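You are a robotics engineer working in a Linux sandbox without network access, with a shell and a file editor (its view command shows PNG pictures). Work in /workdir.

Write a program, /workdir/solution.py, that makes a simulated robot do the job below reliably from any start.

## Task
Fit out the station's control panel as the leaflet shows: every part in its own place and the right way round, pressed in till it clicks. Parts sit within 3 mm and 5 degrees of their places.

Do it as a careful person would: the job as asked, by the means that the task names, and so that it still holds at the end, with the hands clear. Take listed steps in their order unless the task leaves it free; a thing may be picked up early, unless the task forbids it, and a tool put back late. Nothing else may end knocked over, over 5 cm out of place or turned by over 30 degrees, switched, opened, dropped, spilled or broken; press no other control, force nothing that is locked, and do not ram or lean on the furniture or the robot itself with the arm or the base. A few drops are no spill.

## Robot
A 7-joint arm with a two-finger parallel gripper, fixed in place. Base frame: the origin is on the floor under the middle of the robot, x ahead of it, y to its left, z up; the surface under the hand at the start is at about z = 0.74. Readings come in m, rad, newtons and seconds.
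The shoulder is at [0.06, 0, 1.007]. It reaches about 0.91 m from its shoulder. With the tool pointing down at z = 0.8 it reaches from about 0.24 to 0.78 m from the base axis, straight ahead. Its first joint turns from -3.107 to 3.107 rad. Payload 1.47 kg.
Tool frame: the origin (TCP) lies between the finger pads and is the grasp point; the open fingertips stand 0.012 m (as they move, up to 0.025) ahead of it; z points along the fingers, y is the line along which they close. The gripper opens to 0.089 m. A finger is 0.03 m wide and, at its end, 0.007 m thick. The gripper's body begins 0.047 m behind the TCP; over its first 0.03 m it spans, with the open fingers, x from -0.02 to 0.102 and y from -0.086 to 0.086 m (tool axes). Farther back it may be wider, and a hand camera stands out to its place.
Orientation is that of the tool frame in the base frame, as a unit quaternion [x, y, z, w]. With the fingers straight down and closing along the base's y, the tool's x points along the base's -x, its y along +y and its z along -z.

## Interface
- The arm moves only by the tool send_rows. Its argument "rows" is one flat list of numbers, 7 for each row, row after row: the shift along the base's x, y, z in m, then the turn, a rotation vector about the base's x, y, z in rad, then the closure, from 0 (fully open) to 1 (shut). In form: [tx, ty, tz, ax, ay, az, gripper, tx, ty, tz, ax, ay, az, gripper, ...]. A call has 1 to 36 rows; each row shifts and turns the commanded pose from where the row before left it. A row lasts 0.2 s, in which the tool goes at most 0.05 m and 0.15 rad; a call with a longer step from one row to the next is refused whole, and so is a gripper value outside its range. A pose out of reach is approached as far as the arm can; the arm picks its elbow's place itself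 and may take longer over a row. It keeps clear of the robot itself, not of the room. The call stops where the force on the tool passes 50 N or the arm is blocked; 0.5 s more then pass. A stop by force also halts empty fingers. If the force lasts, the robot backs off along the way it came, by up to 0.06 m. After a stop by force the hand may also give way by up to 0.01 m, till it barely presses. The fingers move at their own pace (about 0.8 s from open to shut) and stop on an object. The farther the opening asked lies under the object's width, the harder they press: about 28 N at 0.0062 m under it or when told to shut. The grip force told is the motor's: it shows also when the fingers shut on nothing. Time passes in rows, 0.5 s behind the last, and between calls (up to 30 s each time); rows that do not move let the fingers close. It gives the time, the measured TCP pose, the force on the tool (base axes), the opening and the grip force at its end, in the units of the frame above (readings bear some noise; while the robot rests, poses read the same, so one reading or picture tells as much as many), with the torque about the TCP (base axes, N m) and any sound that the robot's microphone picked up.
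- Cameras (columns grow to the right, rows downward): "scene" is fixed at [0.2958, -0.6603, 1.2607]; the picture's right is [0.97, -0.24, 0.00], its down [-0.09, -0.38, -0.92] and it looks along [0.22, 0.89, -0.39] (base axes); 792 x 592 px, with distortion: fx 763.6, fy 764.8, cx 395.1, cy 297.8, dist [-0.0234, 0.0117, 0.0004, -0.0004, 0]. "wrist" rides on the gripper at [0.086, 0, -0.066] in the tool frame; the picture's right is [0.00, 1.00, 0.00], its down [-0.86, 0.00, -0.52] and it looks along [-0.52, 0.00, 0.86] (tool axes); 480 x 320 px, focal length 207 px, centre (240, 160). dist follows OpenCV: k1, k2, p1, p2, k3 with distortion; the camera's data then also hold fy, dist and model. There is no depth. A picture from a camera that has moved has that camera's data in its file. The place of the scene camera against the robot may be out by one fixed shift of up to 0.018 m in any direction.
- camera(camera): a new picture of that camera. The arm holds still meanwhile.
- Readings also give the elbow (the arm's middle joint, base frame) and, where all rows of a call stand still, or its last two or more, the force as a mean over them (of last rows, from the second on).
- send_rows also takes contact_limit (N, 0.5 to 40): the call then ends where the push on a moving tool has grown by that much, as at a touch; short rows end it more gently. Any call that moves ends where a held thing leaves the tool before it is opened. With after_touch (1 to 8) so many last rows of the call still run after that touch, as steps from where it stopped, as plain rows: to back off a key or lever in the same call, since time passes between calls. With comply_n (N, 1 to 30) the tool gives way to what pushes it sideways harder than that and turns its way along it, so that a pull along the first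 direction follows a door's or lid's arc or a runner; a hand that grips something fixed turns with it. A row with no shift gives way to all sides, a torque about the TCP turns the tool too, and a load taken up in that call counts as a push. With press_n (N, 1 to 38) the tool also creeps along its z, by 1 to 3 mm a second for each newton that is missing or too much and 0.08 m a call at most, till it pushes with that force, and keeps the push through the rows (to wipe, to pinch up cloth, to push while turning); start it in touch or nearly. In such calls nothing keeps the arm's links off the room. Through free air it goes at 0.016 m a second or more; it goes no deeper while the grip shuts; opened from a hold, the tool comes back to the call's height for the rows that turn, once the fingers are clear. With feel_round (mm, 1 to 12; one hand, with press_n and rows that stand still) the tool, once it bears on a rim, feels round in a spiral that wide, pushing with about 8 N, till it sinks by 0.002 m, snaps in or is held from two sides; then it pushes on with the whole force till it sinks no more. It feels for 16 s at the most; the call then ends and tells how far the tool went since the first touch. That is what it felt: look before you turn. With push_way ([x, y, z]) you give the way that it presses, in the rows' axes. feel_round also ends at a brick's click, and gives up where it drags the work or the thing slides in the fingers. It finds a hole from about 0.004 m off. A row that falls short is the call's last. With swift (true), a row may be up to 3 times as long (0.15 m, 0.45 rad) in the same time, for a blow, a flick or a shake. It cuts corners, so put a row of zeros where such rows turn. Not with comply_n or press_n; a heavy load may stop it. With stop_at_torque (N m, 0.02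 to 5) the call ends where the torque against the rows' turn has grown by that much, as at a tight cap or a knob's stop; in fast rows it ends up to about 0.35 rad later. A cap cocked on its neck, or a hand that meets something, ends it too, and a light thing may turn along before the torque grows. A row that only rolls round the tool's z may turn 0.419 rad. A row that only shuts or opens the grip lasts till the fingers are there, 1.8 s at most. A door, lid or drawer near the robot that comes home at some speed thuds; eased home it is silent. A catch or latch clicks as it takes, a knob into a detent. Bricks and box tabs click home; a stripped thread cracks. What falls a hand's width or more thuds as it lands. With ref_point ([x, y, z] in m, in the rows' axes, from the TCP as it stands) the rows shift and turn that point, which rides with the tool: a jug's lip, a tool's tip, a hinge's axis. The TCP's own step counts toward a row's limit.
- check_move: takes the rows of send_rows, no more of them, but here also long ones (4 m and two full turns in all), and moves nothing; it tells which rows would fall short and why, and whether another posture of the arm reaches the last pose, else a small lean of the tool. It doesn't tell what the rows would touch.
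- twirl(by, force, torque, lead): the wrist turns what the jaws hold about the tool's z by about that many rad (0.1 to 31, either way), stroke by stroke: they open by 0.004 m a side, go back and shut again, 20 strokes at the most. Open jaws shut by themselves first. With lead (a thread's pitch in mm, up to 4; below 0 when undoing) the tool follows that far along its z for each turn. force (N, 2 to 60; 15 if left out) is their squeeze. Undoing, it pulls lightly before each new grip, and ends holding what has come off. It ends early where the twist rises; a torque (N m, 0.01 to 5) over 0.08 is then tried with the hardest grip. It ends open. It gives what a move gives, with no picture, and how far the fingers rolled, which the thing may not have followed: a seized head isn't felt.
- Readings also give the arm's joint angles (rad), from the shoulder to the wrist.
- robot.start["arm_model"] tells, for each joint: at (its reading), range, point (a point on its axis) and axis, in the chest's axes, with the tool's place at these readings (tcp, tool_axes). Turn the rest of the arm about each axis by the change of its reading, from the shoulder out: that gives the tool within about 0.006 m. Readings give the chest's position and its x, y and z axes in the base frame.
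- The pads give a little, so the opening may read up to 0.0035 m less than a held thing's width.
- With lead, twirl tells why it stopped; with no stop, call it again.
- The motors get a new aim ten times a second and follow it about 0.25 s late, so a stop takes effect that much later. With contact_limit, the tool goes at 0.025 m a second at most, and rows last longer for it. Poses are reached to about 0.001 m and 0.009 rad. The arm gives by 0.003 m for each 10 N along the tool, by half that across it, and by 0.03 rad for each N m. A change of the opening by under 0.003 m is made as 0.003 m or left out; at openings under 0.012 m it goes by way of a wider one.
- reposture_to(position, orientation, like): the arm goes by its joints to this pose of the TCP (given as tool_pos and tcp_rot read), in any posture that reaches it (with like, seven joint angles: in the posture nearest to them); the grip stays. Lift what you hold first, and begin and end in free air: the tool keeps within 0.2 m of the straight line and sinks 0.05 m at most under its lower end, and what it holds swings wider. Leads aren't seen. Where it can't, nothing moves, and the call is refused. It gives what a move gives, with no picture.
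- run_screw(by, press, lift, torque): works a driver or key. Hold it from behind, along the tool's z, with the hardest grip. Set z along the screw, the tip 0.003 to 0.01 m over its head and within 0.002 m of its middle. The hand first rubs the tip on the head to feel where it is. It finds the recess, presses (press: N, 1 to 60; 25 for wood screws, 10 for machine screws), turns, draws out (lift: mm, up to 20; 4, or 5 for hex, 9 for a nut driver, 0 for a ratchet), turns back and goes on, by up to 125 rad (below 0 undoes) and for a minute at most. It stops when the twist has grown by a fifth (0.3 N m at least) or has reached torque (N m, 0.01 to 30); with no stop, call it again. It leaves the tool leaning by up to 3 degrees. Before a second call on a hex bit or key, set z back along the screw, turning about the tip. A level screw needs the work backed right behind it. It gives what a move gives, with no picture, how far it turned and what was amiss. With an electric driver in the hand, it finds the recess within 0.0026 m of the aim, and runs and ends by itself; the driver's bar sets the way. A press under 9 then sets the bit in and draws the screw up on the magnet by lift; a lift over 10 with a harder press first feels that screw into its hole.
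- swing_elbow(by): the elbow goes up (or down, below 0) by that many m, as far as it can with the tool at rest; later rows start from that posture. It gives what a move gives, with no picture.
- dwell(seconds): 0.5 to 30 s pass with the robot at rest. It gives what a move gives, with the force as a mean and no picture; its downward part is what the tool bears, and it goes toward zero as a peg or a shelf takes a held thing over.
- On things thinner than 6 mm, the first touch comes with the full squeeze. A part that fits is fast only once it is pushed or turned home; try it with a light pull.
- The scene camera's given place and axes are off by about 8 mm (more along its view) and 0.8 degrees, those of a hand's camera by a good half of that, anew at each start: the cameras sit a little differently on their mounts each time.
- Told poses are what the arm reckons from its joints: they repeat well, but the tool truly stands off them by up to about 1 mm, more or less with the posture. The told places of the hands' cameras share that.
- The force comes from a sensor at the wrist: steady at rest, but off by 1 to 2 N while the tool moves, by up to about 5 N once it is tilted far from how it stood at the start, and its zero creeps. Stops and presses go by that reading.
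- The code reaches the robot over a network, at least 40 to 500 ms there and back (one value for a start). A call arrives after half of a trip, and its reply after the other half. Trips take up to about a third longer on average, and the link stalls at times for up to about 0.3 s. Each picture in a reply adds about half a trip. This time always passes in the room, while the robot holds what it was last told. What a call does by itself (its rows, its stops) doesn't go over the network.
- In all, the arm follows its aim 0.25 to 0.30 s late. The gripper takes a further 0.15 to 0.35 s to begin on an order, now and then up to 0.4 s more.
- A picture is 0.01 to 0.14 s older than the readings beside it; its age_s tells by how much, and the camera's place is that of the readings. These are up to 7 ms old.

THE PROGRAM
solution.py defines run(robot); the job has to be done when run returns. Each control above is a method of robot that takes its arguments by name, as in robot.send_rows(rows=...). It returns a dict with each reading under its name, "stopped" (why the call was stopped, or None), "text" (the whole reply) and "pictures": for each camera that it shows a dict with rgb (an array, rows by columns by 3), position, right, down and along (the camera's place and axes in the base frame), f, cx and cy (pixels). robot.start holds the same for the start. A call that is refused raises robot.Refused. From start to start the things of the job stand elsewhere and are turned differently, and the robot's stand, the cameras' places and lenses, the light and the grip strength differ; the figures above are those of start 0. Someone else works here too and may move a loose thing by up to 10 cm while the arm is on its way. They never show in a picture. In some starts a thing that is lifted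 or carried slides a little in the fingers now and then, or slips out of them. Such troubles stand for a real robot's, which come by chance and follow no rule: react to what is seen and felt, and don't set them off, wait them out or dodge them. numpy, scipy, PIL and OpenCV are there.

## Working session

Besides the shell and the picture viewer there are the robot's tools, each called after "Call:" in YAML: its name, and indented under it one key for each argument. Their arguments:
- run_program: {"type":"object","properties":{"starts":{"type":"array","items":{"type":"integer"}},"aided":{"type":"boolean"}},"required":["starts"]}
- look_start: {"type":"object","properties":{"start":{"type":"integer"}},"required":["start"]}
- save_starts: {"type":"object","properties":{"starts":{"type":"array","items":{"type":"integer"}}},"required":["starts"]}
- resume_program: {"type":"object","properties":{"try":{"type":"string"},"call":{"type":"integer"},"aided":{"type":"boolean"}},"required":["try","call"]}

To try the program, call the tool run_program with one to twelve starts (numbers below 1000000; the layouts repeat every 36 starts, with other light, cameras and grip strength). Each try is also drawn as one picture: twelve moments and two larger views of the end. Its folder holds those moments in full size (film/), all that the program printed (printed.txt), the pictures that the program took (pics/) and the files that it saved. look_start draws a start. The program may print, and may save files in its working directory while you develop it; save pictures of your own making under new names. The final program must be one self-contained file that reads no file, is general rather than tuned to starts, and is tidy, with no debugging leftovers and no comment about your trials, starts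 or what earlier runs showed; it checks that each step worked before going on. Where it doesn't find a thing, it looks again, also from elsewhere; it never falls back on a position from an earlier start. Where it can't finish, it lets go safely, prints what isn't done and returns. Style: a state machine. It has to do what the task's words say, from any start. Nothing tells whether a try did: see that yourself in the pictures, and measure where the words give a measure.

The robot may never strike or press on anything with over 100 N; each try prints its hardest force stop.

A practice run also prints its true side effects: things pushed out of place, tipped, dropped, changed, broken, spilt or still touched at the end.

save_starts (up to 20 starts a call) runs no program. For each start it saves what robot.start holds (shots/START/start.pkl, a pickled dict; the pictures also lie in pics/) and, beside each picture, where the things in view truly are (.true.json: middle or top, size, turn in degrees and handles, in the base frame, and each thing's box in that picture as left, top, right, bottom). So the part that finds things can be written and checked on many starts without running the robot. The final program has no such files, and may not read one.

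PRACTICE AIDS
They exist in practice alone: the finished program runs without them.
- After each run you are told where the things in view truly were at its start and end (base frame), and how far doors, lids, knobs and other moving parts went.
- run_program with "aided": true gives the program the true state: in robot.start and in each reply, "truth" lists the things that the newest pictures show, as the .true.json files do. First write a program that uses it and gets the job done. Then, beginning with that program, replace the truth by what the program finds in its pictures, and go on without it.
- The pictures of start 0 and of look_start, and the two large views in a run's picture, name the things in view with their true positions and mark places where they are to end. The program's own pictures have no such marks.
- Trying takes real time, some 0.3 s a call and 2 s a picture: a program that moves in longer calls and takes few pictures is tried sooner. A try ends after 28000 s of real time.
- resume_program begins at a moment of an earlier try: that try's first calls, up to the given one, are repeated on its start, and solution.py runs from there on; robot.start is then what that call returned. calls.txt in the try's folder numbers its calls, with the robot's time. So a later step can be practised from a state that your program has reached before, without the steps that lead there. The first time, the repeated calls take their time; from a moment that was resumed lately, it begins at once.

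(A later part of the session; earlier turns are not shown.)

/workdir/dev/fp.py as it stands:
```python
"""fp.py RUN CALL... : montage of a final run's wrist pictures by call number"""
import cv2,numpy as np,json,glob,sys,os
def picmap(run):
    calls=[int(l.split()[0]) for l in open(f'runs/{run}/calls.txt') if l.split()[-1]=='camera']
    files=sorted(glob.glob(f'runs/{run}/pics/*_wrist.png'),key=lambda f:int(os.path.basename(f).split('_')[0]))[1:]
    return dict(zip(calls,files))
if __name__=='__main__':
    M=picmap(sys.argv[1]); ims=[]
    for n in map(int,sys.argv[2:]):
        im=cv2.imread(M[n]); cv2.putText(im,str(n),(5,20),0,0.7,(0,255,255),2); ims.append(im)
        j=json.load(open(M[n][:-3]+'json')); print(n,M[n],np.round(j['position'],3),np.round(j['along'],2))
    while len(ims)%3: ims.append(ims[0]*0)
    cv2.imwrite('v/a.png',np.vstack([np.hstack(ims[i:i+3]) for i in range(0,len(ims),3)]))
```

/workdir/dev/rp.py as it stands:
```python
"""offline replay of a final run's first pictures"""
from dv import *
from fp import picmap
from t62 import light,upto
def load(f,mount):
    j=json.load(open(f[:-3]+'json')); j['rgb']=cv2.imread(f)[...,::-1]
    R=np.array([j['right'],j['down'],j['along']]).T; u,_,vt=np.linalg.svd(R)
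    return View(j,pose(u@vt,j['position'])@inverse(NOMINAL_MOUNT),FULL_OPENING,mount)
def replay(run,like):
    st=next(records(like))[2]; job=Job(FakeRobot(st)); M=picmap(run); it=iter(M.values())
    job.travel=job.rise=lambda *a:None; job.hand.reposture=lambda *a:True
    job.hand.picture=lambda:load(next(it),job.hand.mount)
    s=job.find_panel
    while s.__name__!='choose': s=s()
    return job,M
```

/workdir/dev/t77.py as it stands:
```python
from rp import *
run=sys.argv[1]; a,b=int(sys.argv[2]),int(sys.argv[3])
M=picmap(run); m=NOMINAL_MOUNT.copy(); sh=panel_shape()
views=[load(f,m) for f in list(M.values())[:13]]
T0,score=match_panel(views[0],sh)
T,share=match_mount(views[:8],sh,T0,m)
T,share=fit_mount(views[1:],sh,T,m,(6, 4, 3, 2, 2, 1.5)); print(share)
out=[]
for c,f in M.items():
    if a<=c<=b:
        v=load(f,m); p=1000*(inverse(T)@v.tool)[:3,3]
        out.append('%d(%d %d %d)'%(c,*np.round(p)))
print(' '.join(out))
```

Call:
run_program:
  starts: [149,150,151,152,153,154,155,156,157,158,159,160]

```text
start 149: the program ran to its end; ended at 1455 s after 649 calls; force stops 0; side effects: none; picture: runs/041_start149/film.png
truly, at the start (base frame, m): power module middle [0.042, 0.713, 0.761], turned -100.0 degrees; processor module middle [0.056, 0.551, 0.761], turned 57.0 degrees; input module middle [0.214, 0.727, 0.754], turned 168.0 degrees; output module middle [0.105, 0.628, 0.754], turned 149.0 degrees; analogue module middle [0.271, 0.64, 0.754], turned -107.0 degrees; end module middle [0.158, 0.526, 0.752], turned -152.0 degrees; orange terminal block middle [0.242, 0.428, 0.748], turned -57.0 degrees; green terminal block middle [0.282, 0.38, 0.748], turned 134.0 degrees; red terminal block middle [0.608, 0.247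, 0.748], turned 69.0 degrees; blue terminal block middle [0.491, 0.23, 0.748], turned 66.0 degrees; memory card middle [0.35, 0.279, 0.76], turned -45.0 degrees; plug-in relay middle [0.744, 0.309, 0.751], turned 100.0 degrees; plug-in relay middle [0.575, 0.174, 0.751], turned -146.0 degrees; plug-in relay middle [0.46, 0.098, 0.751], turned 95.0 degrees; plug-in relay middle [0.716, 0.099, 0.751], turned -118.0 degrees; purple fuse carrier middle [0.716, 0.432, 0.747], turned -92.0 degrees
truly, at the end (base frame, m): power module middle [0.364, 0.552, 0.797], turned -45.0 degrees; processor module middle [0.395, 0.521, 0.799], turned -45.0 degrees; input module middle [0.421, 0.494, 0.797], turned -45.0 degrees; output module middle [0.442, 0.473, 0.797], turned -45.0 degrees; analogue module middle [0.463, 0.452, 0.796], turned -45.0 degrees; end module middle [0.483, 0.432, 0.783], turned -45.0 degrees; orange terminal block middle [0.367, 0.555, 0.834], turned -45.0 degrees; green terminal block middle [0.425, 0.498, 0.834], turned -45.0 degrees; red terminal block middle [0.446, 0.477, 0.834], turned -45.0 degrees; blue terminal block middle [0.467, 0.455, 0.834], turned -45.0 degrees; memory card middle [0.398, 0.524, 0.837], turned -45.0 degrees; plug-in relay middle [0.326, 0.45, 0.792], turned -45.0 degrees; plug-in relay middle [0.267, 0.51, 0.792], turned -45.0 degrees; plug-in relay middle [0.356, 0.421, 0.792], turned -45.0 degrees; plug-in relay middle [0.296, 0.48, 0.792], turned -45.0 degrees; purple fuse carrier middle [0.392, 0.384, 0.781], turned -45.0 degrees
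The panel is fitted out.

start 150: the program ran to its end; ended at 2032 s after 908 calls; force stops 0; side effects: none; picture: runs/041_start150/film.png
truly, at the start (base frame, m): power module middle [0.187, 0.58, 0.761], turned 120.0 degrees; processor module middle [0.305, 0.593, 0.761], turned -160.0 degrees; input module middle [0.174, 0.449, 0.754], turned 21.0 degrees; output module middle [0.244, 0.652, 0.754], turned 46.0 degrees; analogue module middle [0.248, 0.373, 0.754], turned 45.0 degrees; end module middle [0.299, 0.312, 0.752], turned -8.0 degrees; orange terminal block middle [0.277, 0.249, 0.748], turned -135.0 degrees; green terminal block middle [0.545, 0.198, 0.748], turned 123.0 degrees; red terminal block middle [0.704, 0.134, 0.748], turned 22.0 degrees; blue terminal block middle [0.736, 0.068, 0.748], turned -8.0 degrees; memory card middle [0.421, 0.209, 0.76], turned -45.0 degrees; plug-in relay middle [0.432, 0.131, 0.751], turned -31.0 degrees; plug-in relay middle [0.371, 0.239, 0.751], turned 164.0 degrees; plug-in relay middle [0.585, 0.069, 0.751], turned -103.0 degrees; plug-in relay middle [0.647, 0.291, 0.751], turned -54.0 degrees; purple fuse carrier middle [0.848, 0.294, 0.747], turned 100.0 degrees
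truly, at the end (base frame, m): power module middle [0.434, 0.481, 0.796], turned -45.0 degrees; processor module middle [0.308, 0.586, 0.773], turned 120.0 degrees; input module middle [0.491, 0.424, 0.796], turned -45.0 degrees; output module middle [0.513, 0.402, 0.796], turned -45.0 degrees; analogue module middle [0.534, 0.381, 0.797], turned -45.0 degrees; end module middle [0.553, 0.361, 0.784], turned -45.0 degrees; orange terminal block middle [0.438, 0.484, 0.834], turned -45.0 degrees; green terminal block middle [0.495, 0.427, 0.834], turned -45.0 degrees; red terminal block middle [0.516, 0.406, 0.834], turned -45.0 degrees; blue terminal block middle [0.538, 0.385, 0.834], turned -45.0 degrees; memory card middle [0.421, 0.209, 0.76], turned -45.0 degrees; plug-in relay middle [0.397, 0.38, 0.792], turned -45.0 degrees; plug-in relay middle [0.337, 0.439, 0.792], turned -45.0 degrees; plug-in relay middle [0.367, 0.409, 0.792], turned -45.0 degrees; plug-in relay middle [0.426, 0.35, 0.792], turned -45.0 degrees; purple fuse carrier middle [0.463, 0.313, 0.781], turned -45.0 degrees
Not fitted: processor module, memory card

start 151: the program ran to its end; ended at 1463 s after 608 calls; force stops 0; side effects: none; picture: runs/041_start151/film.png
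truly, at the start (base frame, m): power module middle [0.188, 0.68, 0.761], turned -101.0 degrees; processor module middle [0.197, 0.409, 0.761], turned 122.0 degrees; input module middle [0.299, 0.723, 0.754], turned 20.0 degrees; output module middle [0.298, 0.515, 0.754], turned -42.0 degrees; analogue module middle [0.272, 0.337, 0.754], turned 176.0 degrees; end module middle [0.226, 0.494, 0.752], turned 55.0 degrees; orange terminal block middle [0.378, 0.263, 0.748], turned -56.0 degrees; green terminal block middle [0.473, 0.123, 0.748], turned -57.0 degrees; red terminal block middle [0.608, 0.008, 0.748], turned 65.0 degrees; blue terminal block middle [0.701, 0.179, 0.748], turned -9.0 degrees; memory card middle [0.421, 0.209, 0.76], turned -45.0 degrees; plug-in relay middle [0.727, 0.282, 0.751], turned -51.0 degrees; plug-in relay middle [0.577, 0.135, 0.751], turned -89.0 degrees; plug-in relay middle [0.356, 0.186, 0.751], turned 118.0 degrees; plug-in relay middle [0.684, 0.045, 0.751], turned 15.0 degrees; purple fuse carrier middle [0.748, 0.014, 0.747], turned -16.0 degrees
truly, at the end (base frame, m): power module middle [0.434, 0.481, 0.797], turned -45.0 degrees; processor module middle [0.465, 0.45, 0.799], turned -45.0 degrees; input module middle [0.492, 0.424, 0.797], turned -45.0 degrees; output module middle [0.513, 0.402, 0.796], turned -45.0 degrees; analogue module middle [0.534, 0.381, 0.796], turned -45.0 degrees; end module middle [0.554, 0.361, 0.784], turned -45.0 degrees; orange terminal block middle [0.438, 0.484, 0.834], turned -45.0 degrees; green terminal block middle [0.495, 0.427, 0.834], turned -45.0 degrees; red terminal block middle [0.516, 0.406, 0.834], turned -45.0 degrees; blue terminal block middle [0.537, 0.385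, 0.834], turned -45.0 degrees; memory card middle [0.469, 0.454, 0.837], turned -45.0 degrees; plug-in relay middle [0.337, 0.439, 0.792], turned -45.0 degrees; plug-in relay middle [0.397, 0.38, 0.792], turned -45.0 degrees; plug-in relay middle [0.426, 0.35, 0.792], turned -45.0 degrees; plug-in relay middle [0.367, 0.409, 0.792], turned -45.0 degrees; purple fuse carrier middle [0.463, 0.313, 0.781], turned -45.0 degrees
The panel is fitted out.

start 152: the program ran to its end; ended at 1493 s after 673 calls; force stops 0; side effects: none; picture: runs/041_start152/film.png
truly, at the start (base frame, m): power module middle [0.166, 0.604, 0.761], turned -81.0 degrees; processor module middle [0.387, 0.734, 0.761], turned -146.0 degrees; input module middle [0.252, 0.659, 0.754], turned 138.0 degrees; output module middle [0.363, 0.319, 0.754], turned -94.0 degrees; analogue module middle [0.245, 0.546, 0.754], turned 40.0 degrees; end module middle [0.194, 0.472, 0.752], turned 1.0 degrees; orange terminal block middle [0.488, 0.229, 0.748], turned 52.0 degrees; green terminal block middle [0.79, 0.312, 0.748], turned 79.0 degrees; red terminal block middle [0.582, 0.206, 0.748], turned 124.0 degrees; blue terminal block middle [0.541, 0.141, 0.748], turned 140.0 degrees; memory card middle [0.421, 0.279, 0.76], turned -45.0 degrees; plug-in relay middle [0.318, 0.404, 0.751], turned 123.0 degrees; plug-in relay middle [0.658, 0.273, 0.751], turned 50.0 degrees; plug-in relay middle [0.656, 0.358, 0.751], turned -80.0 degrees; plug-in relay middle [0.588, 0.316, 0.751], turned 136.0 degrees; purple fuse carrier middle [0.716, 0.222, 0.747], turned 42.0 degrees
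truly, at the end (base frame, m): power module middle [0.434, 0.552, 0.797], turned -45.0 degrees; processor module middle [0.465, 0.52, 0.799], turned -45.0 degrees; input module middle [0.491, 0.494, 0.796], turned -45.0 degrees; output module middle [0.513, 0.473, 0.797], turned -45.0 degrees; analogue module middle [0.534, 0.452, 0.797], turned -45.0 degrees; end module middle [0.554, 0.432, 0.784], turned -45.0 degrees; orange terminal block middle [0.438, 0.555, 0.834], turned -45.0 degrees; green terminal block middle [0.495, 0.498, 0.834], turned -45.0 degrees; red terminal block middle [0.517, 0.476, 0.834], turned -45.0 degrees; blue terminal block middle [0.538, 0.456, 0.834], turned -45.0 degrees; memory card middle [0.469, 0.524, 0.837], turned -45.0 degrees; plug-in relay middle [0.397, 0.45, 0.792], turned -45.0 degrees; plug-in relay middle [0.337, 0.51, 0.792], turned -45.0 degrees; plug-in relay middle [0.367, 0.48, 0.792], turned -45.0 degrees; plug-in relay middle [0.426, 0.421, 0.792], turned -45.0 degrees; purple fuse carrier middle [0.463, 0.384, 0.781], turned -45.0 degrees
The panel is fitted out.

start 153: the program ran to its end; ended at 1609 s after 699 calls; force stops 0; side effects: none; picture: runs/041_start153/film.png
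truly, at the start (base frame, m): power module middle [0.142, 0.711, 0.761], turned -82.0 degrees; processor module middle [0.288, 0.37, 0.761], turned 111.0 degrees; input module middle [0.127, 0.598, 0.754], turned 39.0 degrees; output module middle [0.29, 0.57, 0.754], turned 146.0 degrees; analogue module middle [0.013, 0.568, 0.754], turned -55.0 degrees; end module middle [0.263, 0.738, 0.752], turned 108.0 degrees; orange terminal block middle [0.385, 0.191, 0.748], turned 65.0 degrees; green terminal block middle [0.715, 0.244, 0.748], turned 80.0 degrees; red terminal block middle [0.537, 0.194, 0.748], turned -127.0 degrees; blue terminal block middle [0.755, 0.048, 0.748], turned -2.0 degrees; memory card middle [0.385, 0.244, 0.76], turned -45.0 degrees; plug-in relay middle [0.532, 0.281, 0.751], turned -31.0 degrees; plug-in relay middle [0.743, 0.185, 0.751], turned -45.0 degrees; plug-in relay middle [0.693, 0.152, 0.751], turned 128.0 degrees; plug-in relay middle [0.537, 0.079, 0.751], turned 99.0 degrees; purple fuse carrier middle [0.636, 0.088, 0.747], turned 16.0 degrees
truly, at the end (base frame, m): power module middle [0.399, 0.516, 0.796], turned -45.0 degrees; processor module middle [0.43, 0.485, 0.799], turned -45.0 degrees; input module middle [0.456, 0.459, 0.796], turned -45.0 degrees; output module middle [0.477, 0.438, 0.797], turned -45.0 degrees; analogue module middle [0.499, 0.416, 0.796], turned -45.0 degrees; end module middle [0.518, 0.397, 0.783], turned -45.0 degrees; orange terminal block middle [0.402, 0.52, 0.834], turned -45.0 degrees; green terminal block middle [0.46, 0.462, 0.834], turned -45.0 degrees; red terminal block middle [0.481, 0.441, 0.834], turned -45.0 degrees; blue terminal block middle [0.502, 0.42, 0.834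], turned -45.0 degrees; memory card middle [0.434, 0.489, 0.837], turned -45.0 degrees; plug-in relay middle [0.302, 0.474, 0.792], turned -45.0 degrees; plug-in relay middle [0.361, 0.415, 0.792], turned -45.0 degrees; plug-in relay middle [0.332, 0.445, 0.792], turned -45.0 degrees; plug-in relay middle [0.391, 0.385, 0.792], turned -45.0 degrees; purple fuse carrier middle [0.428, 0.348, 0.781], turned -45.0 degrees
The panel is fitted out.

start 154: the program ran to its end; ended at 1470 s after 689 calls; force stops 0; side effects: none; picture: runs/041_start154/film.png
truly, at the start (base frame, m): power module middle [0.328, -0.143, 0.761], turned -5.0 degrees; processor module middle [0.447, 0.153, 0.761], turned -119.0 degrees; input module middle [0.675, 0.134, 0.754], turned 88.0 degrees; output module middle [0.467, 0.258, 0.754], turned -63.0 degrees; analogue module middle [0.462, 0.033, 0.754], turned 10.0 degrees; end module middle [0.342, 0.084, 0.752], turned 21.0 degrees; orange terminal block middle [0.364, -0.02, 0.748], turned -136.0 degrees; green terminal block middle [0.338, -0.537, 0.748], turned 145.0 degrees; red terminal block middle [0.357, -0.658, 0.748], turned 158.0 degrees; blue terminal block middle [0.309, -0.415, 0.748], turned -5.0 degrees; memory card middle [0.345, -0.25, 0.76], turned -90.0 degrees; plug-in relay middle [0.462, -0.445, 0.751], turned -52.0 degrees; plug-in relay middle [0.355, -0.315, 0.751], turned 7.0 degrees; plug-in relay middle [0.498, -0.378, 0.751], turned -108.0 degrees; plug-in relay middle [0.615, -0.378, 0.751], turned 80.0 degrees; purple fuse carrier middle [0.294, -0.279, 0.747], turned 84.0 degrees
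truly, at the end (base frame, m): power module middle [0.547, -0.067, 0.797], turned -90.0 degrees; processor module middle [0.547, -0.111, 0.799], turned -90.0 degrees; input module middle [0.547, -0.148, 0.796], turned -90.0 degrees; output module middle [0.547, -0.178, 0.796], turned -90.0 degrees; analogue module middle [0.547, -0.208, 0.796], turned -90.0 degrees; end module middle [0.547, -0.236, 0.784], turned -90.0 degrees; orange terminal block middle [0.552, -0.067, 0.834], turned -90.0 degrees; green terminal block middle [0.552, -0.148, 0.834], turned -90.0 degrees; red terminal block middle [0.552, -0.178, 0.834], turned -90.0 degrees; blue terminal block middle [0.552, -0.208, 0.834], turned -90.0 degrees; memory card middle [0.553, -0.111, 0.837], turned -90.0 degrees; plug-in relay middle [0.449, -0.154, 0.792], turned -90.0 degrees; plug-in relay middle [0.449, -0.112, 0.792], turned -90.0 degrees; plug-in relay middle [0.449, -0.07, 0.792], turned -90.0 degrees; plug-in relay middle [0.449, -0.028, 0.792], turned -90.0 degrees; purple fuse carrier middle [0.449, -0.206, 0.781], turned -90.0 degrees
The panel is fitted out.

start 155: the program ran to its end; ended at 1731 s after 756 calls; force stops 0; side effects: none; picture: runs/041_start155/film.png
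truly, at the start (base frame, m): power module middle [0.272, 0.529, 0.761], turned -65.0 degrees; processor module middle [0.178, 0.631, 0.761], turned -100.0 degrees; input module middle [0.187, 0.452, 0.754], turned 104.0 degrees; output module middle [0.256, 0.29, 0.754], turned -175.0 degrees; analogue module middle [0.333, 0.233, 0.754], turned -91.0 degrees; end module middle [0.114, 0.396, 0.752], turned -93.0 degrees; orange terminal block middle [0.633, 0.076, 0.748], turned -159.0 degrees; green terminal block middle [0.699, 0.213, 0.748], turned -95.0 degrees; red terminal block middle [0.726, 0.084, 0.748], turned -76.0 degrees; blue terminal block middle [0.853, -0.013, 0.748], turned 41.0 degrees; memory card middle [0.456, 0.102, 0.76], turned -45.0 degrees; plug-in relay middle [0.432, 0.175, 0.751], turned 160.0 degrees; plug-in relay middle [0.593, 0.032, 0.751], turned -148.0 degrees; plug-in relay middle [0.468, 0.005, 0.751], turned -168.0 degrees; plug-in relay middle [0.512, 0.058, 0.751], turned 48.0 degrees; purple fuse carrier middle [0.844, 0.124, 0.747], turned -76.0 degrees
truly, at the end (base frame, m): power module middle [0.47, 0.375, 0.797], turned -45.0 degrees; processor module middle [0.501, 0.344, 0.799], turned -45.0 degrees; input module middle [0.527, 0.317, 0.796], turned -45.0 degrees; output module middle [0.548, 0.296, 0.796], turned -45.0 degrees; analogue module middle [0.569, 0.275, 0.796], turned -45.0 degrees; end module middle [0.589, 0.255, 0.783], turned -45.0 degrees; orange terminal block middle [0.473, 0.378, 0.834], turned -45.0 degrees; green terminal block middle [0.53, 0.321, 0.834], turned -45.0 degrees; red terminal block middle [0.552, 0.3, 0.834], turned -45.0 degrees; blue terminal block middle [0.573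, 0.278, 0.834], turned -45.0 degrees; memory card middle [0.504, 0.347, 0.837], turned -45.0 degrees; plug-in relay middle [0.373, 0.333, 0.792], turned -45.0 degrees; plug-in relay middle [0.462, 0.244, 0.792], turned -45.0 degrees; plug-in relay middle [0.402, 0.303, 0.792], turned -45.0 degrees; plug-in relay middle [0.432, 0.274, 0.792], turned -45.0 degrees; purple fuse carrier middle [0.499, 0.207, 0.781], turned -45.0 degrees
The panel is fitted out.

start 156: the program ran to its end; ended at 1493 s after 717 calls; force stops 0; side effects: none; picture: runs/041_start156/film.png
truly, at the start (base frame, m): power module middle [0.219, 0.696, 0.761], turned -120.0 degrees; processor module middle [0.297, 0.773, 0.761], turned -152.0 degrees; input module middle [0.351, 0.661, 0.754], turned -129.0 degrees; output module middle [0.144, 0.476, 0.754], turned -75.0 degrees; analogue module middle [0.245, 0.571, 0.754], turned -57.0 degrees; end module middle [0.04, 0.557, 0.752], turned 36.0 degrees; orange terminal block middle [0.485, 0.209, 0.748], turned 9.0 degrees; green terminal block middle [0.817, 0.273, 0.748], turned 164.0 degrees; red terminal block middle [0.318, 0.319, 0.748], turned 179.0 degrees; blue terminal block middle [0.62, 0.108, 0.748], turned 72.0 degrees; memory card middle [0.385, 0.244, 0.76], turned -45.0 degrees; plug-in relay middle [0.261, 0.362, 0.751], turned -14.0 degrees; plug-in relay middle [0.666, 0.382, 0.751], turned 20.0 degrees; plug-in relay middle [0.534, 0.281, 0.751], turned 8.0 degrees; plug-in relay middle [0.514, 0.111, 0.751], turned -31.0 degrees; purple fuse carrier middle [0.616, 0.313, 0.747], turned -145.0 degrees
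truly, at the end (base frame, m): power module middle [0.399, 0.516, 0.796], turned -45.0 degrees; processor module middle [0.43, 0.485, 0.799], turned -45.0 degrees; input module middle [0.456, 0.459, 0.797], turned -45.0 degrees; output module middle [0.477, 0.438, 0.796], turned -45.0 degrees; analogue module middle [0.499, 0.416, 0.796], turned -45.0 degrees; end module middle [0.518, 0.397, 0.784], turned -45.0 degrees; orange terminal block middle [0.402, 0.52, 0.834], turned -45.0 degrees; green terminal block middle [0.46, 0.462, 0.834], turned -45.0 degrees; red terminal block middle [0.481, 0.441, 0.834], turned -45.0 degrees; blue terminal block middle [0.502, 0.42, 0.834], turned -45.0 degrees; memory card middle [0.434, 0.489, 0.837], turned -45.0 degrees; plug-in relay middle [0.302, 0.474, 0.792], turned -45.0 degrees; plug-in relay middle [0.361, 0.415, 0.792], turned -45.0 degrees; plug-in relay middle [0.391, 0.385, 0.792], turned -45.0 degrees; plug-in relay middle [0.332, 0.445, 0.792], turned -45.0 degrees; purple fuse carrier middle [0.428, 0.348, 0.781], turned -45.0 degrees
The panel is fitted out.

start 157: the program ran to its end; ended at 1421 s after 667 calls; force stops 0; side effects: none; picture: runs/041_start157/film.png
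truly, at the start (base frame, m): power module middle [0.406, 0.571, 0.761], turned 148.0 degrees; processor module middle [0.202, 0.321, 0.761], turned -50.0 degrees; input module middle [0.073, 0.483, 0.754], turned -23.0 degrees; output module middle [0.163, 0.431, 0.754], turned 69.0 degrees; analogue module middle [0.532, 0.45, 0.754], turned -47.0 degrees; end module middle [0.117, 0.612, 0.752], turned -41.0 degrees; orange terminal block middle [0.619, 0.347, 0.748], turned -146.0 degrees; green terminal block middle [0.375, 0.216, 0.748], turned -158.0 degrees; red terminal block middle [0.573, 0.128, 0.748], turned -143.0 degrees; blue terminal block middle [0.626, -0.088, 0.748], turned -161.0 degrees; memory card middle [0.421, 0.138, 0.76], turned -45.0 degrees; plug-in relay middle [0.31, 0.251, 0.751], turned -64.0 degrees; plug-in relay middle [0.712, 0.059, 0.751], turned -35.0 degrees; plug-in relay middle [0.554, 0.046, 0.751], turned 75.0 degrees; plug-in relay middle [0.749, -0.007, 0.751], turned 63.0 degrees; purple fuse carrier middle [0.626, 0.151, 0.747], turned 157.0 degrees
truly, at the end (base frame, m): power module middle [0.434, 0.41, 0.796], turned -45.0 degrees; processor module middle [0.465, 0.379, 0.799], turned -45.0 degrees; input module middle [0.491, 0.353, 0.796], turned -45.0 degrees; output module middle [0.513, 0.332, 0.796], turned -45.0 degrees; analogue module middle [0.534, 0.31, 0.796], turned -45.0 degrees; end module middle [0.554, 0.29, 0.784], turned -46.0 degrees; orange terminal block middle [0.438, 0.414, 0.834], turned -45.0 degrees; green terminal block middle [0.495, 0.356, 0.834], turned -45.0 degrees; red terminal block middle [0.516, 0.335, 0.834], turned -45.0 degrees; blue terminal block middle [0.537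, 0.314, 0.834], turned -45.0 degrees; memory card middle [0.469, 0.383, 0.837], turned -45.0 degrees; plug-in relay middle [0.337, 0.368, 0.792], turned -45.0 degrees; plug-in relay middle [0.426, 0.279, 0.792], turned -45.0 degrees; plug-in relay middle [0.397, 0.309, 0.792], turned -45.0 degrees; plug-in relay middle [0.367, 0.339, 0.792], turned -45.0 degrees; purple fuse carrier middle [0.463, 0.242, 0.781], turned -45.0 degrees
The panel is fitted out.

start 158: the program ran to its end; ended at 1517 s after 682 calls; force stops 0; side effects: none; picture: runs/041_start158/film.png
truly, at the start (base frame, m): power module middle [0.217, 0.584, 0.761], turned -83.0 degrees; processor module middle [0.168, 0.449, 0.761], turned -135.0 degrees; input module middle [0.323, 0.665, 0.754], turned 164.0 degrees; output module middle [0.412, 0.58, 0.754], turned 122.0 degrees; analogue module middle [0.333, 0.26, 0.754], turned 165.0 degrees; end module middle [0.276, 0.434, 0.752], turned 135.0 degrees; orange terminal block middle [0.687, 0.387, 0.748], turned 132.0 degrees; green terminal block middle [0.588, 0.158, 0.748], turned 2.0 degrees; red terminal block middle [0.665, 0.125, 0.748], turned 88.0 degrees; blue terminal block middle [0.768, 0.16, 0.748], turned 85.0 degrees; memory card middle [0.456, 0.173, 0.76], turned -45.0 degrees; plug-in relay middle [0.694, -0.101, 0.751], turned -155.0 degrees; plug-in relay middle [0.806, 0.078, 0.751], turned -142.0 degrees; plug-in relay middle [0.637, 0.246, 0.751], turned -130.0 degrees; plug-in relay middle [0.499, 0.142, 0.751], turned -118.0 degrees; purple fuse carrier middle [0.674, 0.026, 0.747], turned -130.0 degrees
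truly, at the end (base frame, m): power module middle [0.47, 0.445, 0.796], turned -45.0 degrees; processor module middle [0.501, 0.414, 0.799], turned -45.0 degrees; input module middle [0.527, 0.388, 0.796], turned -45.0 degrees; output module middle [0.548, 0.367, 0.796], turned -45.0 degrees; analogue module middle [0.569, 0.346, 0.796], turned -45.0 degrees; end module middle [0.589, 0.326, 0.784], turned -45.0 degrees; orange terminal block middle [0.473, 0.449, 0.834], turned -45.0 degrees; green terminal block middle [0.53, 0.392, 0.834], turned -45.0 degrees; red terminal block middle [0.552, 0.37, 0.834], turned -45.0 degrees; blue terminal block middle [0.573, 0.349, 0.834], turned -45.0 degrees; memory card middle [0.504, 0.418, 0.837], turned -45.0 degrees; plug-in relay middle [0.373, 0.404, 0.792], turned -45.0 degrees; plug-in relay middle [0.462, 0.314, 0.792], turned -45.0 degrees; plug-in relay middle [0.402, 0.374, 0.792], turned -45.0 degrees; plug-in relay middle [0.432, 0.344, 0.792], turned -45.0 degrees; purple fuse carrier middle [0.499, 0.278, 0.781], turned -45.0 degrees
The panel is fitted out.

start 159: the program ran to its end; ended at 1532 s after 671 calls; force stops 0; side effects: none; picture: runs/041_start159/film.png
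truly, at the start (base frame, m): power module middle [0.224, 0.67, 0.761], turned 6.0 degrees; processor module middle [0.367, 0.635, 0.761], turned 69.0 degrees; input module middle [0.165, 0.347, 0.754], turned -26.0 degrees; output module middle [0.174, 0.463, 0.754], turned -98.0 degrees; analogue module middle [0.269, 0.265, 0.754], turned 131.0 degrees; end module middle [0.107, 0.538, 0.752], turned -41.0 degrees; orange terminal block middle [0.799, 0.169, 0.748], turned -76.0 degrees; green terminal block middle [0.448, 0.119, 0.748], turned -128.0 degrees; red terminal block middle [0.546, 0.217, 0.748], turned 139.0 degrees; blue terminal block middle [0.677, -0.085, 0.748], turned 150.0 degrees; memory card middle [0.385, 0.173, 0.76], turned -45.0 degrees; plug-in relay middle [0.647, 0.219, 0.751], turned 96.0 degrees; plug-in relay middle [0.726, 0.242, 0.751], turned 129.0 degrees; plug-in relay middle [0.34, 0.212, 0.751], turned 123.0 degrees; plug-in relay middle [0.624, 0.003, 0.751], turned 170.0 degrees; purple fuse carrier middle [0.759, 0.06, 0.747], turned 95.0 degrees
truly, at the end (base frame, m): power module middle [0.399, 0.445, 0.797], turned -45.0 degrees; processor module middle [0.43, 0.415, 0.799], turned -45.0 degrees; input module middle [0.456, 0.388, 0.797], turned -45.0 degrees; output module middle [0.477, 0.367, 0.796], turned -45.0 degrees; analogue module middle [0.499, 0.346, 0.796], turned -45.0 degrees; end module middle [0.518, 0.326, 0.784], turned -45.0 degrees; orange terminal block middle [0.402, 0.449, 0.834], turned -45.0 degrees; green terminal block middle [0.46, 0.391, 0.834], turned -45.0 degrees; red terminal block middle [0.481, 0.37, 0.834], turned -45.0 degrees; blue terminal block middle [0.502, 0.349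, 0.834], turned -45.0 degrees; memory card middle [0.433, 0.418, 0.837], turned -45.0 degrees; plug-in relay middle [0.361, 0.344, 0.792], turned -45.0 degrees; plug-in relay middle [0.391, 0.314, 0.792], turned -45.0 degrees; plug-in relay middle [0.302, 0.404, 0.792], turned -45.0 degrees; plug-in relay middle [0.332, 0.374, 0.792], turned -45.0 degrees; purple fuse carrier middle [0.428, 0.278, 0.781], turned -45.0 degrees
The panel is fitted out.

start 160: the program ran to its end; ended at 1773 s after 682 calls; force stops 0; side effects: none; picture: runs/041_start160/film.png
truly, at the start (base frame, m): power module middle [0.715, 0.15, 0.761], turned 140.0 degrees; processor module middle [0.459, 0.342, 0.761], turned -40.0 degrees; input module middle [0.359, 0.116, 0.754], turned -179.0 degrees; output module middle [0.342, 0.268, 0.754], turned 1.0 degrees; analogue module middle [0.615, 0.193, 0.754], turned 44.0 degrees; end module middle [0.315, 0.185, 0.752], turned 117.0 degrees; orange terminal block middle [0.655, -0.214, 0.748], turned 74.0 degrees; green terminal block middle [0.533, -0.318, 0.748], turned 33.0 degrees; red terminal block middle [0.534, -0.244, 0.748], turned 122.0 degrees; blue terminal block middle [0.387, -0.285, 0.748], turned -126.0 degrees; memory card middle [0.345, -0.15, 0.76], turned -90.0 degrees; plug-in relay middle [0.345, 0.016, 0.751], turned 65.0 degrees; plug-in relay middle [0.529, -0.431, 0.751], turned 17.0 degrees; plug-in relay middle [0.342, -0.08, 0.751], turned -151.0 degrees; plug-in relay middle [0.385, -0.36, 0.751], turned -180.0 degrees; purple fuse carrier middle [0.626, -0.292, 0.747], turned -175.0 degrees
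truly, at the end (base frame, m): power module middle [0.547, 0.033, 0.797], turned -90.0 degrees; processor module middle [0.547, -0.011, 0.799], turned -90.0 degrees; input module middle [0.547, -0.048, 0.796], turned -90.0 degrees; output module middle [0.547, -0.078, 0.796], turned -90.0 degrees; analogue module middle [0.547, -0.108, 0.796], turned -90.0 degrees; end module middle [0.547, -0.136, 0.784], turned -90.0 degrees; orange terminal block middle [0.552, 0.033, 0.834], turned -90.0 degrees; green terminal block middle [0.552, -0.048, 0.834], turned -90.0 degrees; red terminal block middle [0.552, -0.078, 0.834], turned -90.0 degrees; blue terminal block middle [0.552, -0.108, 0.834], turned -90.0 degrees; memory card middle [0.552, -0.011, 0.837], turned -90.0 degrees; plug-in relay middle [0.449, 0.03, 0.792], turned -90.0 degrees; plug-in relay middle [0.449, -0.054, 0.792], turned -90.0 degrees; plug-in relay middle [0.449, -0.012, 0.792], turned -90.0 degrees; plug-in relay middle [0.449, 0.072, 0.792], turned -90.0 degrees; purple fuse carrier middle [0.449, -0.106, 0.781], turned -91.0 degrees
The panel is fitted out.
```

```bash
cd /workdir; python dev/t77.py 041_start150 28 400
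```

```text
0.8651579193761012
29(1 -25 129) 31(110 -25 113) 34(-55 -20 129) 36(-312 -71 97) 41(-414 -15 78) 49(-432 -28 102) 54(-83 38 96) 56(-83 38 86) 64(-83 36 125) 68(-253 27 92) 73(-248 22 61) 79(-256 17 97) 84(-264 13 70) 90(-250 21 112) 98(-82 -40 220) 100(-130 41 229) 102(-59 51 230) 104(-303 -17 105) 106(-266 -15 105) 111(-303 -17 72) 118(-282 -8 112) 123(-36 38 157) 127(-36 38 200) 129(-35 37 157) 133(-35 38 200) 138(-186 -75 220) 140(-251 -5 229) 142(-182 19 229) 144(-176 -59 105) 149(-318 -15 74) 155(-300 5 112) 160(-36 37 157) 164(-35 38 200) 166(-36 38 157) 170(-36 38 200) 172(-261 -27 108) 178(-260 -26 115) 183(-35 37 160) 187(-36 38 200) 189(-35 38 160) 193(-36 38 200) 195(-267 38 110) 201(-267 39 113) 206(-36 38 158) 210(-34 37 200) 212(-34 38 164) 216(-34 38 200) 218(-286 -9 114) 224(-284 -10 112) 229(-35 39 158) 233(-34 37 200) 235(-33 38 164) 239(-34 38 200) 241(-276 -42 114) 247(-277 -44 115) 252(-35 38 161) 256(-35 38 200) 258(-35 38 160) 262(-34 38 201) 264(-246 26 111) 270(-245 26 113) 278(-123 -45 220) 280(-177 33 230) 282(-106 49 230) 284(-288 -24 94) 289(-294 9 69) 295(-283 21 112) 300(-36 38 157) 304(-37 38 200) 306(-35 38 157) 310(-35 38 201) 312(-250 23 106) 318(-250 -181 86) 323(-346 -36 69) 329(-331 -29 102) 335(-1 37 93) 337(-1 37 90) 345(-1 35 129) 348(-418 18 86) 353(-394 -23 68) 359(-390 -18 103) 365(38 36 149) 367(38 37 87) 375(38 35 126) 377(-144 -171 83) 382(-351 -40 53) 388(-358 -51 86) 393(-380 -36 67) 400(-373 -33 102)
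```

View /workdir/runs/041_start150/film.png

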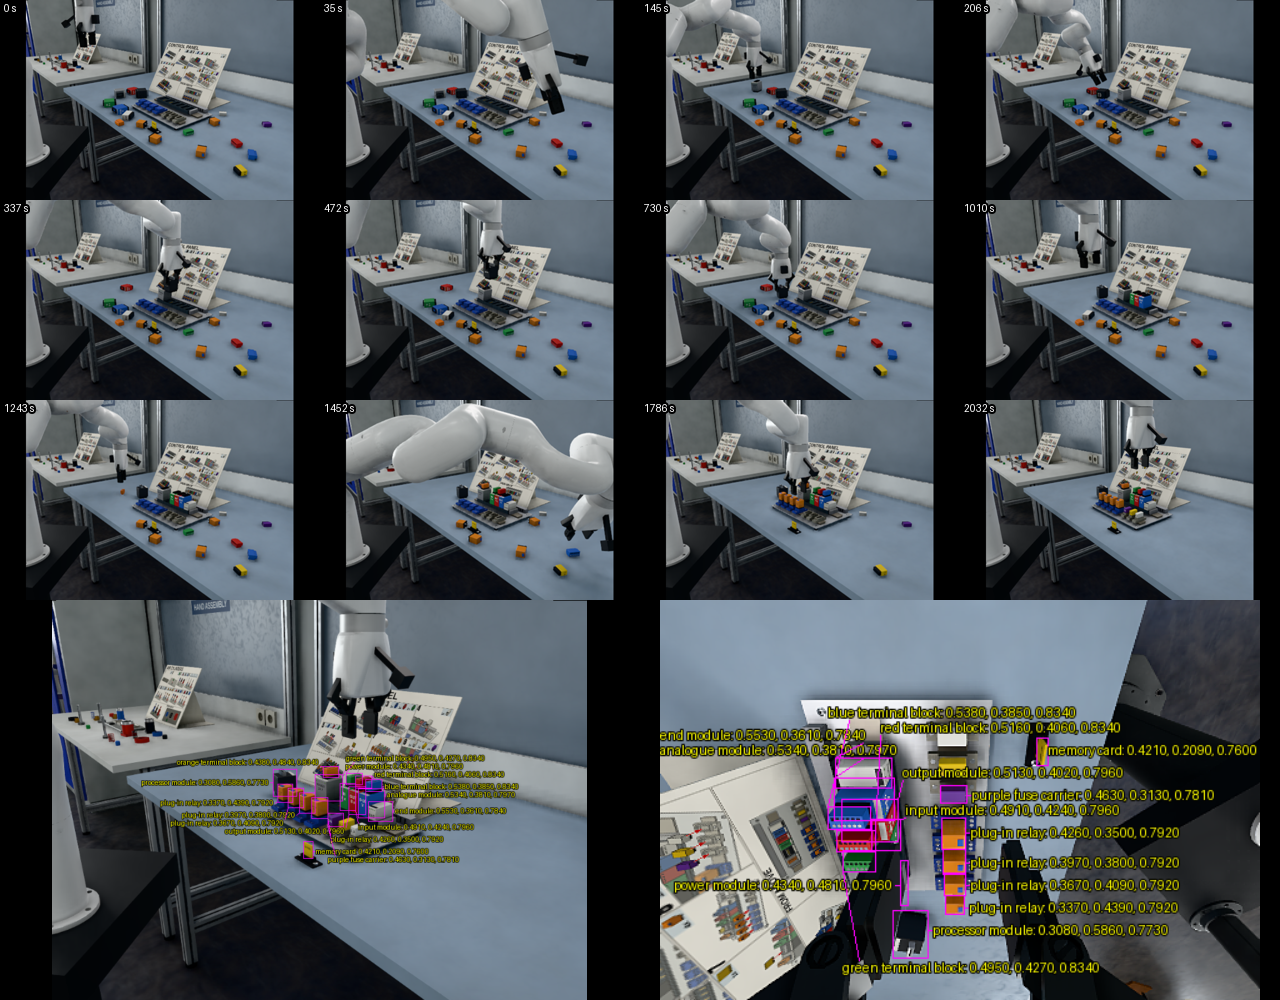

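```bash
cd /workdir; rm -f v/a.png; python dev/fp.py 041_start150 68 73 79 84 90 104 106 111 118 123 127 129; sed -n 116,140p runs/041_start150/calls.txt
```

```text
68 runs/041_start150/pics/086_wrist.png [0.398 0.622 0.882] [-0.62 -0.2  -0.76]
73 runs/041_start150/pics/092_wrist.png [0.214 0.612 0.85 ] [ 0.64 -0.17 -0.75]
79 runs/041_start150/pics/099_wrist.png [0.194 0.617 0.852] [ 0.84 -0.23 -0.49]
84 runs/041_start150/pics/105_wrist.png [0.275 0.596 0.917] [ 0.47 -0.13 -0.87]
90 runs/041_start150/pics/112_wrist.png [0.222 0.61  0.917] [ 0.5  -0.14 -0.85]
104 runs/041_start150/pics/128_wrist.png [0.163 0.672 0.859] [ 0.64 -0.6  -0.48]
106 runs/041_start150/pics/131_wrist.png [0.348 0.501 0.859] [-0.65  0.59 -0.48]
111 runs/041_start150/pics/136_wrist.png [0.228 0.605 0.919] [ 0.42 -0.24 -0.88]
118 runs/041_start150/pics/144_wrist.png [0.305 0.664 0.918] [-0.26 -0.45 -0.86]
123 runs/041_start150/pics/150_wrist.png [0.529 0.388 0.963] [-0.37  0.36 -0.86]
127 runs/041_start150/pics/154_wrist.png [0.529 0.387 1.006] [-0.37  0.37 -0.85]
129 runs/041_start150/pics/156_wrist.png [0.529 0.386 0.963] [-0.36  0.37 -0.86]
116 308.4 s swing_elbow
117 313.9 s send_rows
118 314.1 s camera
119 318.1 s send_rows
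120 320.2 s send_rows
121 321.5 s send_rows
122 326.0 s send_rows
123 326.2 s camera
124 328.6 s send_rows
125 329.7 s send_rows
126 331.8 s send_rows
127 332.0 s camera
128 334.0 s send_rows
129 334.3 s camera
130 336.6 s send_rows
131 337.7 s send_rows
132 339.9 s send_rows
133 340.0 s camera
134 346.2 s send_rows
135 347.3 s send_rows
136 349.6 s send_rows
137 352.6 s send_rows
138 352.8 s camera
139 356.5 s send_rows
140 356.7 s camera
```

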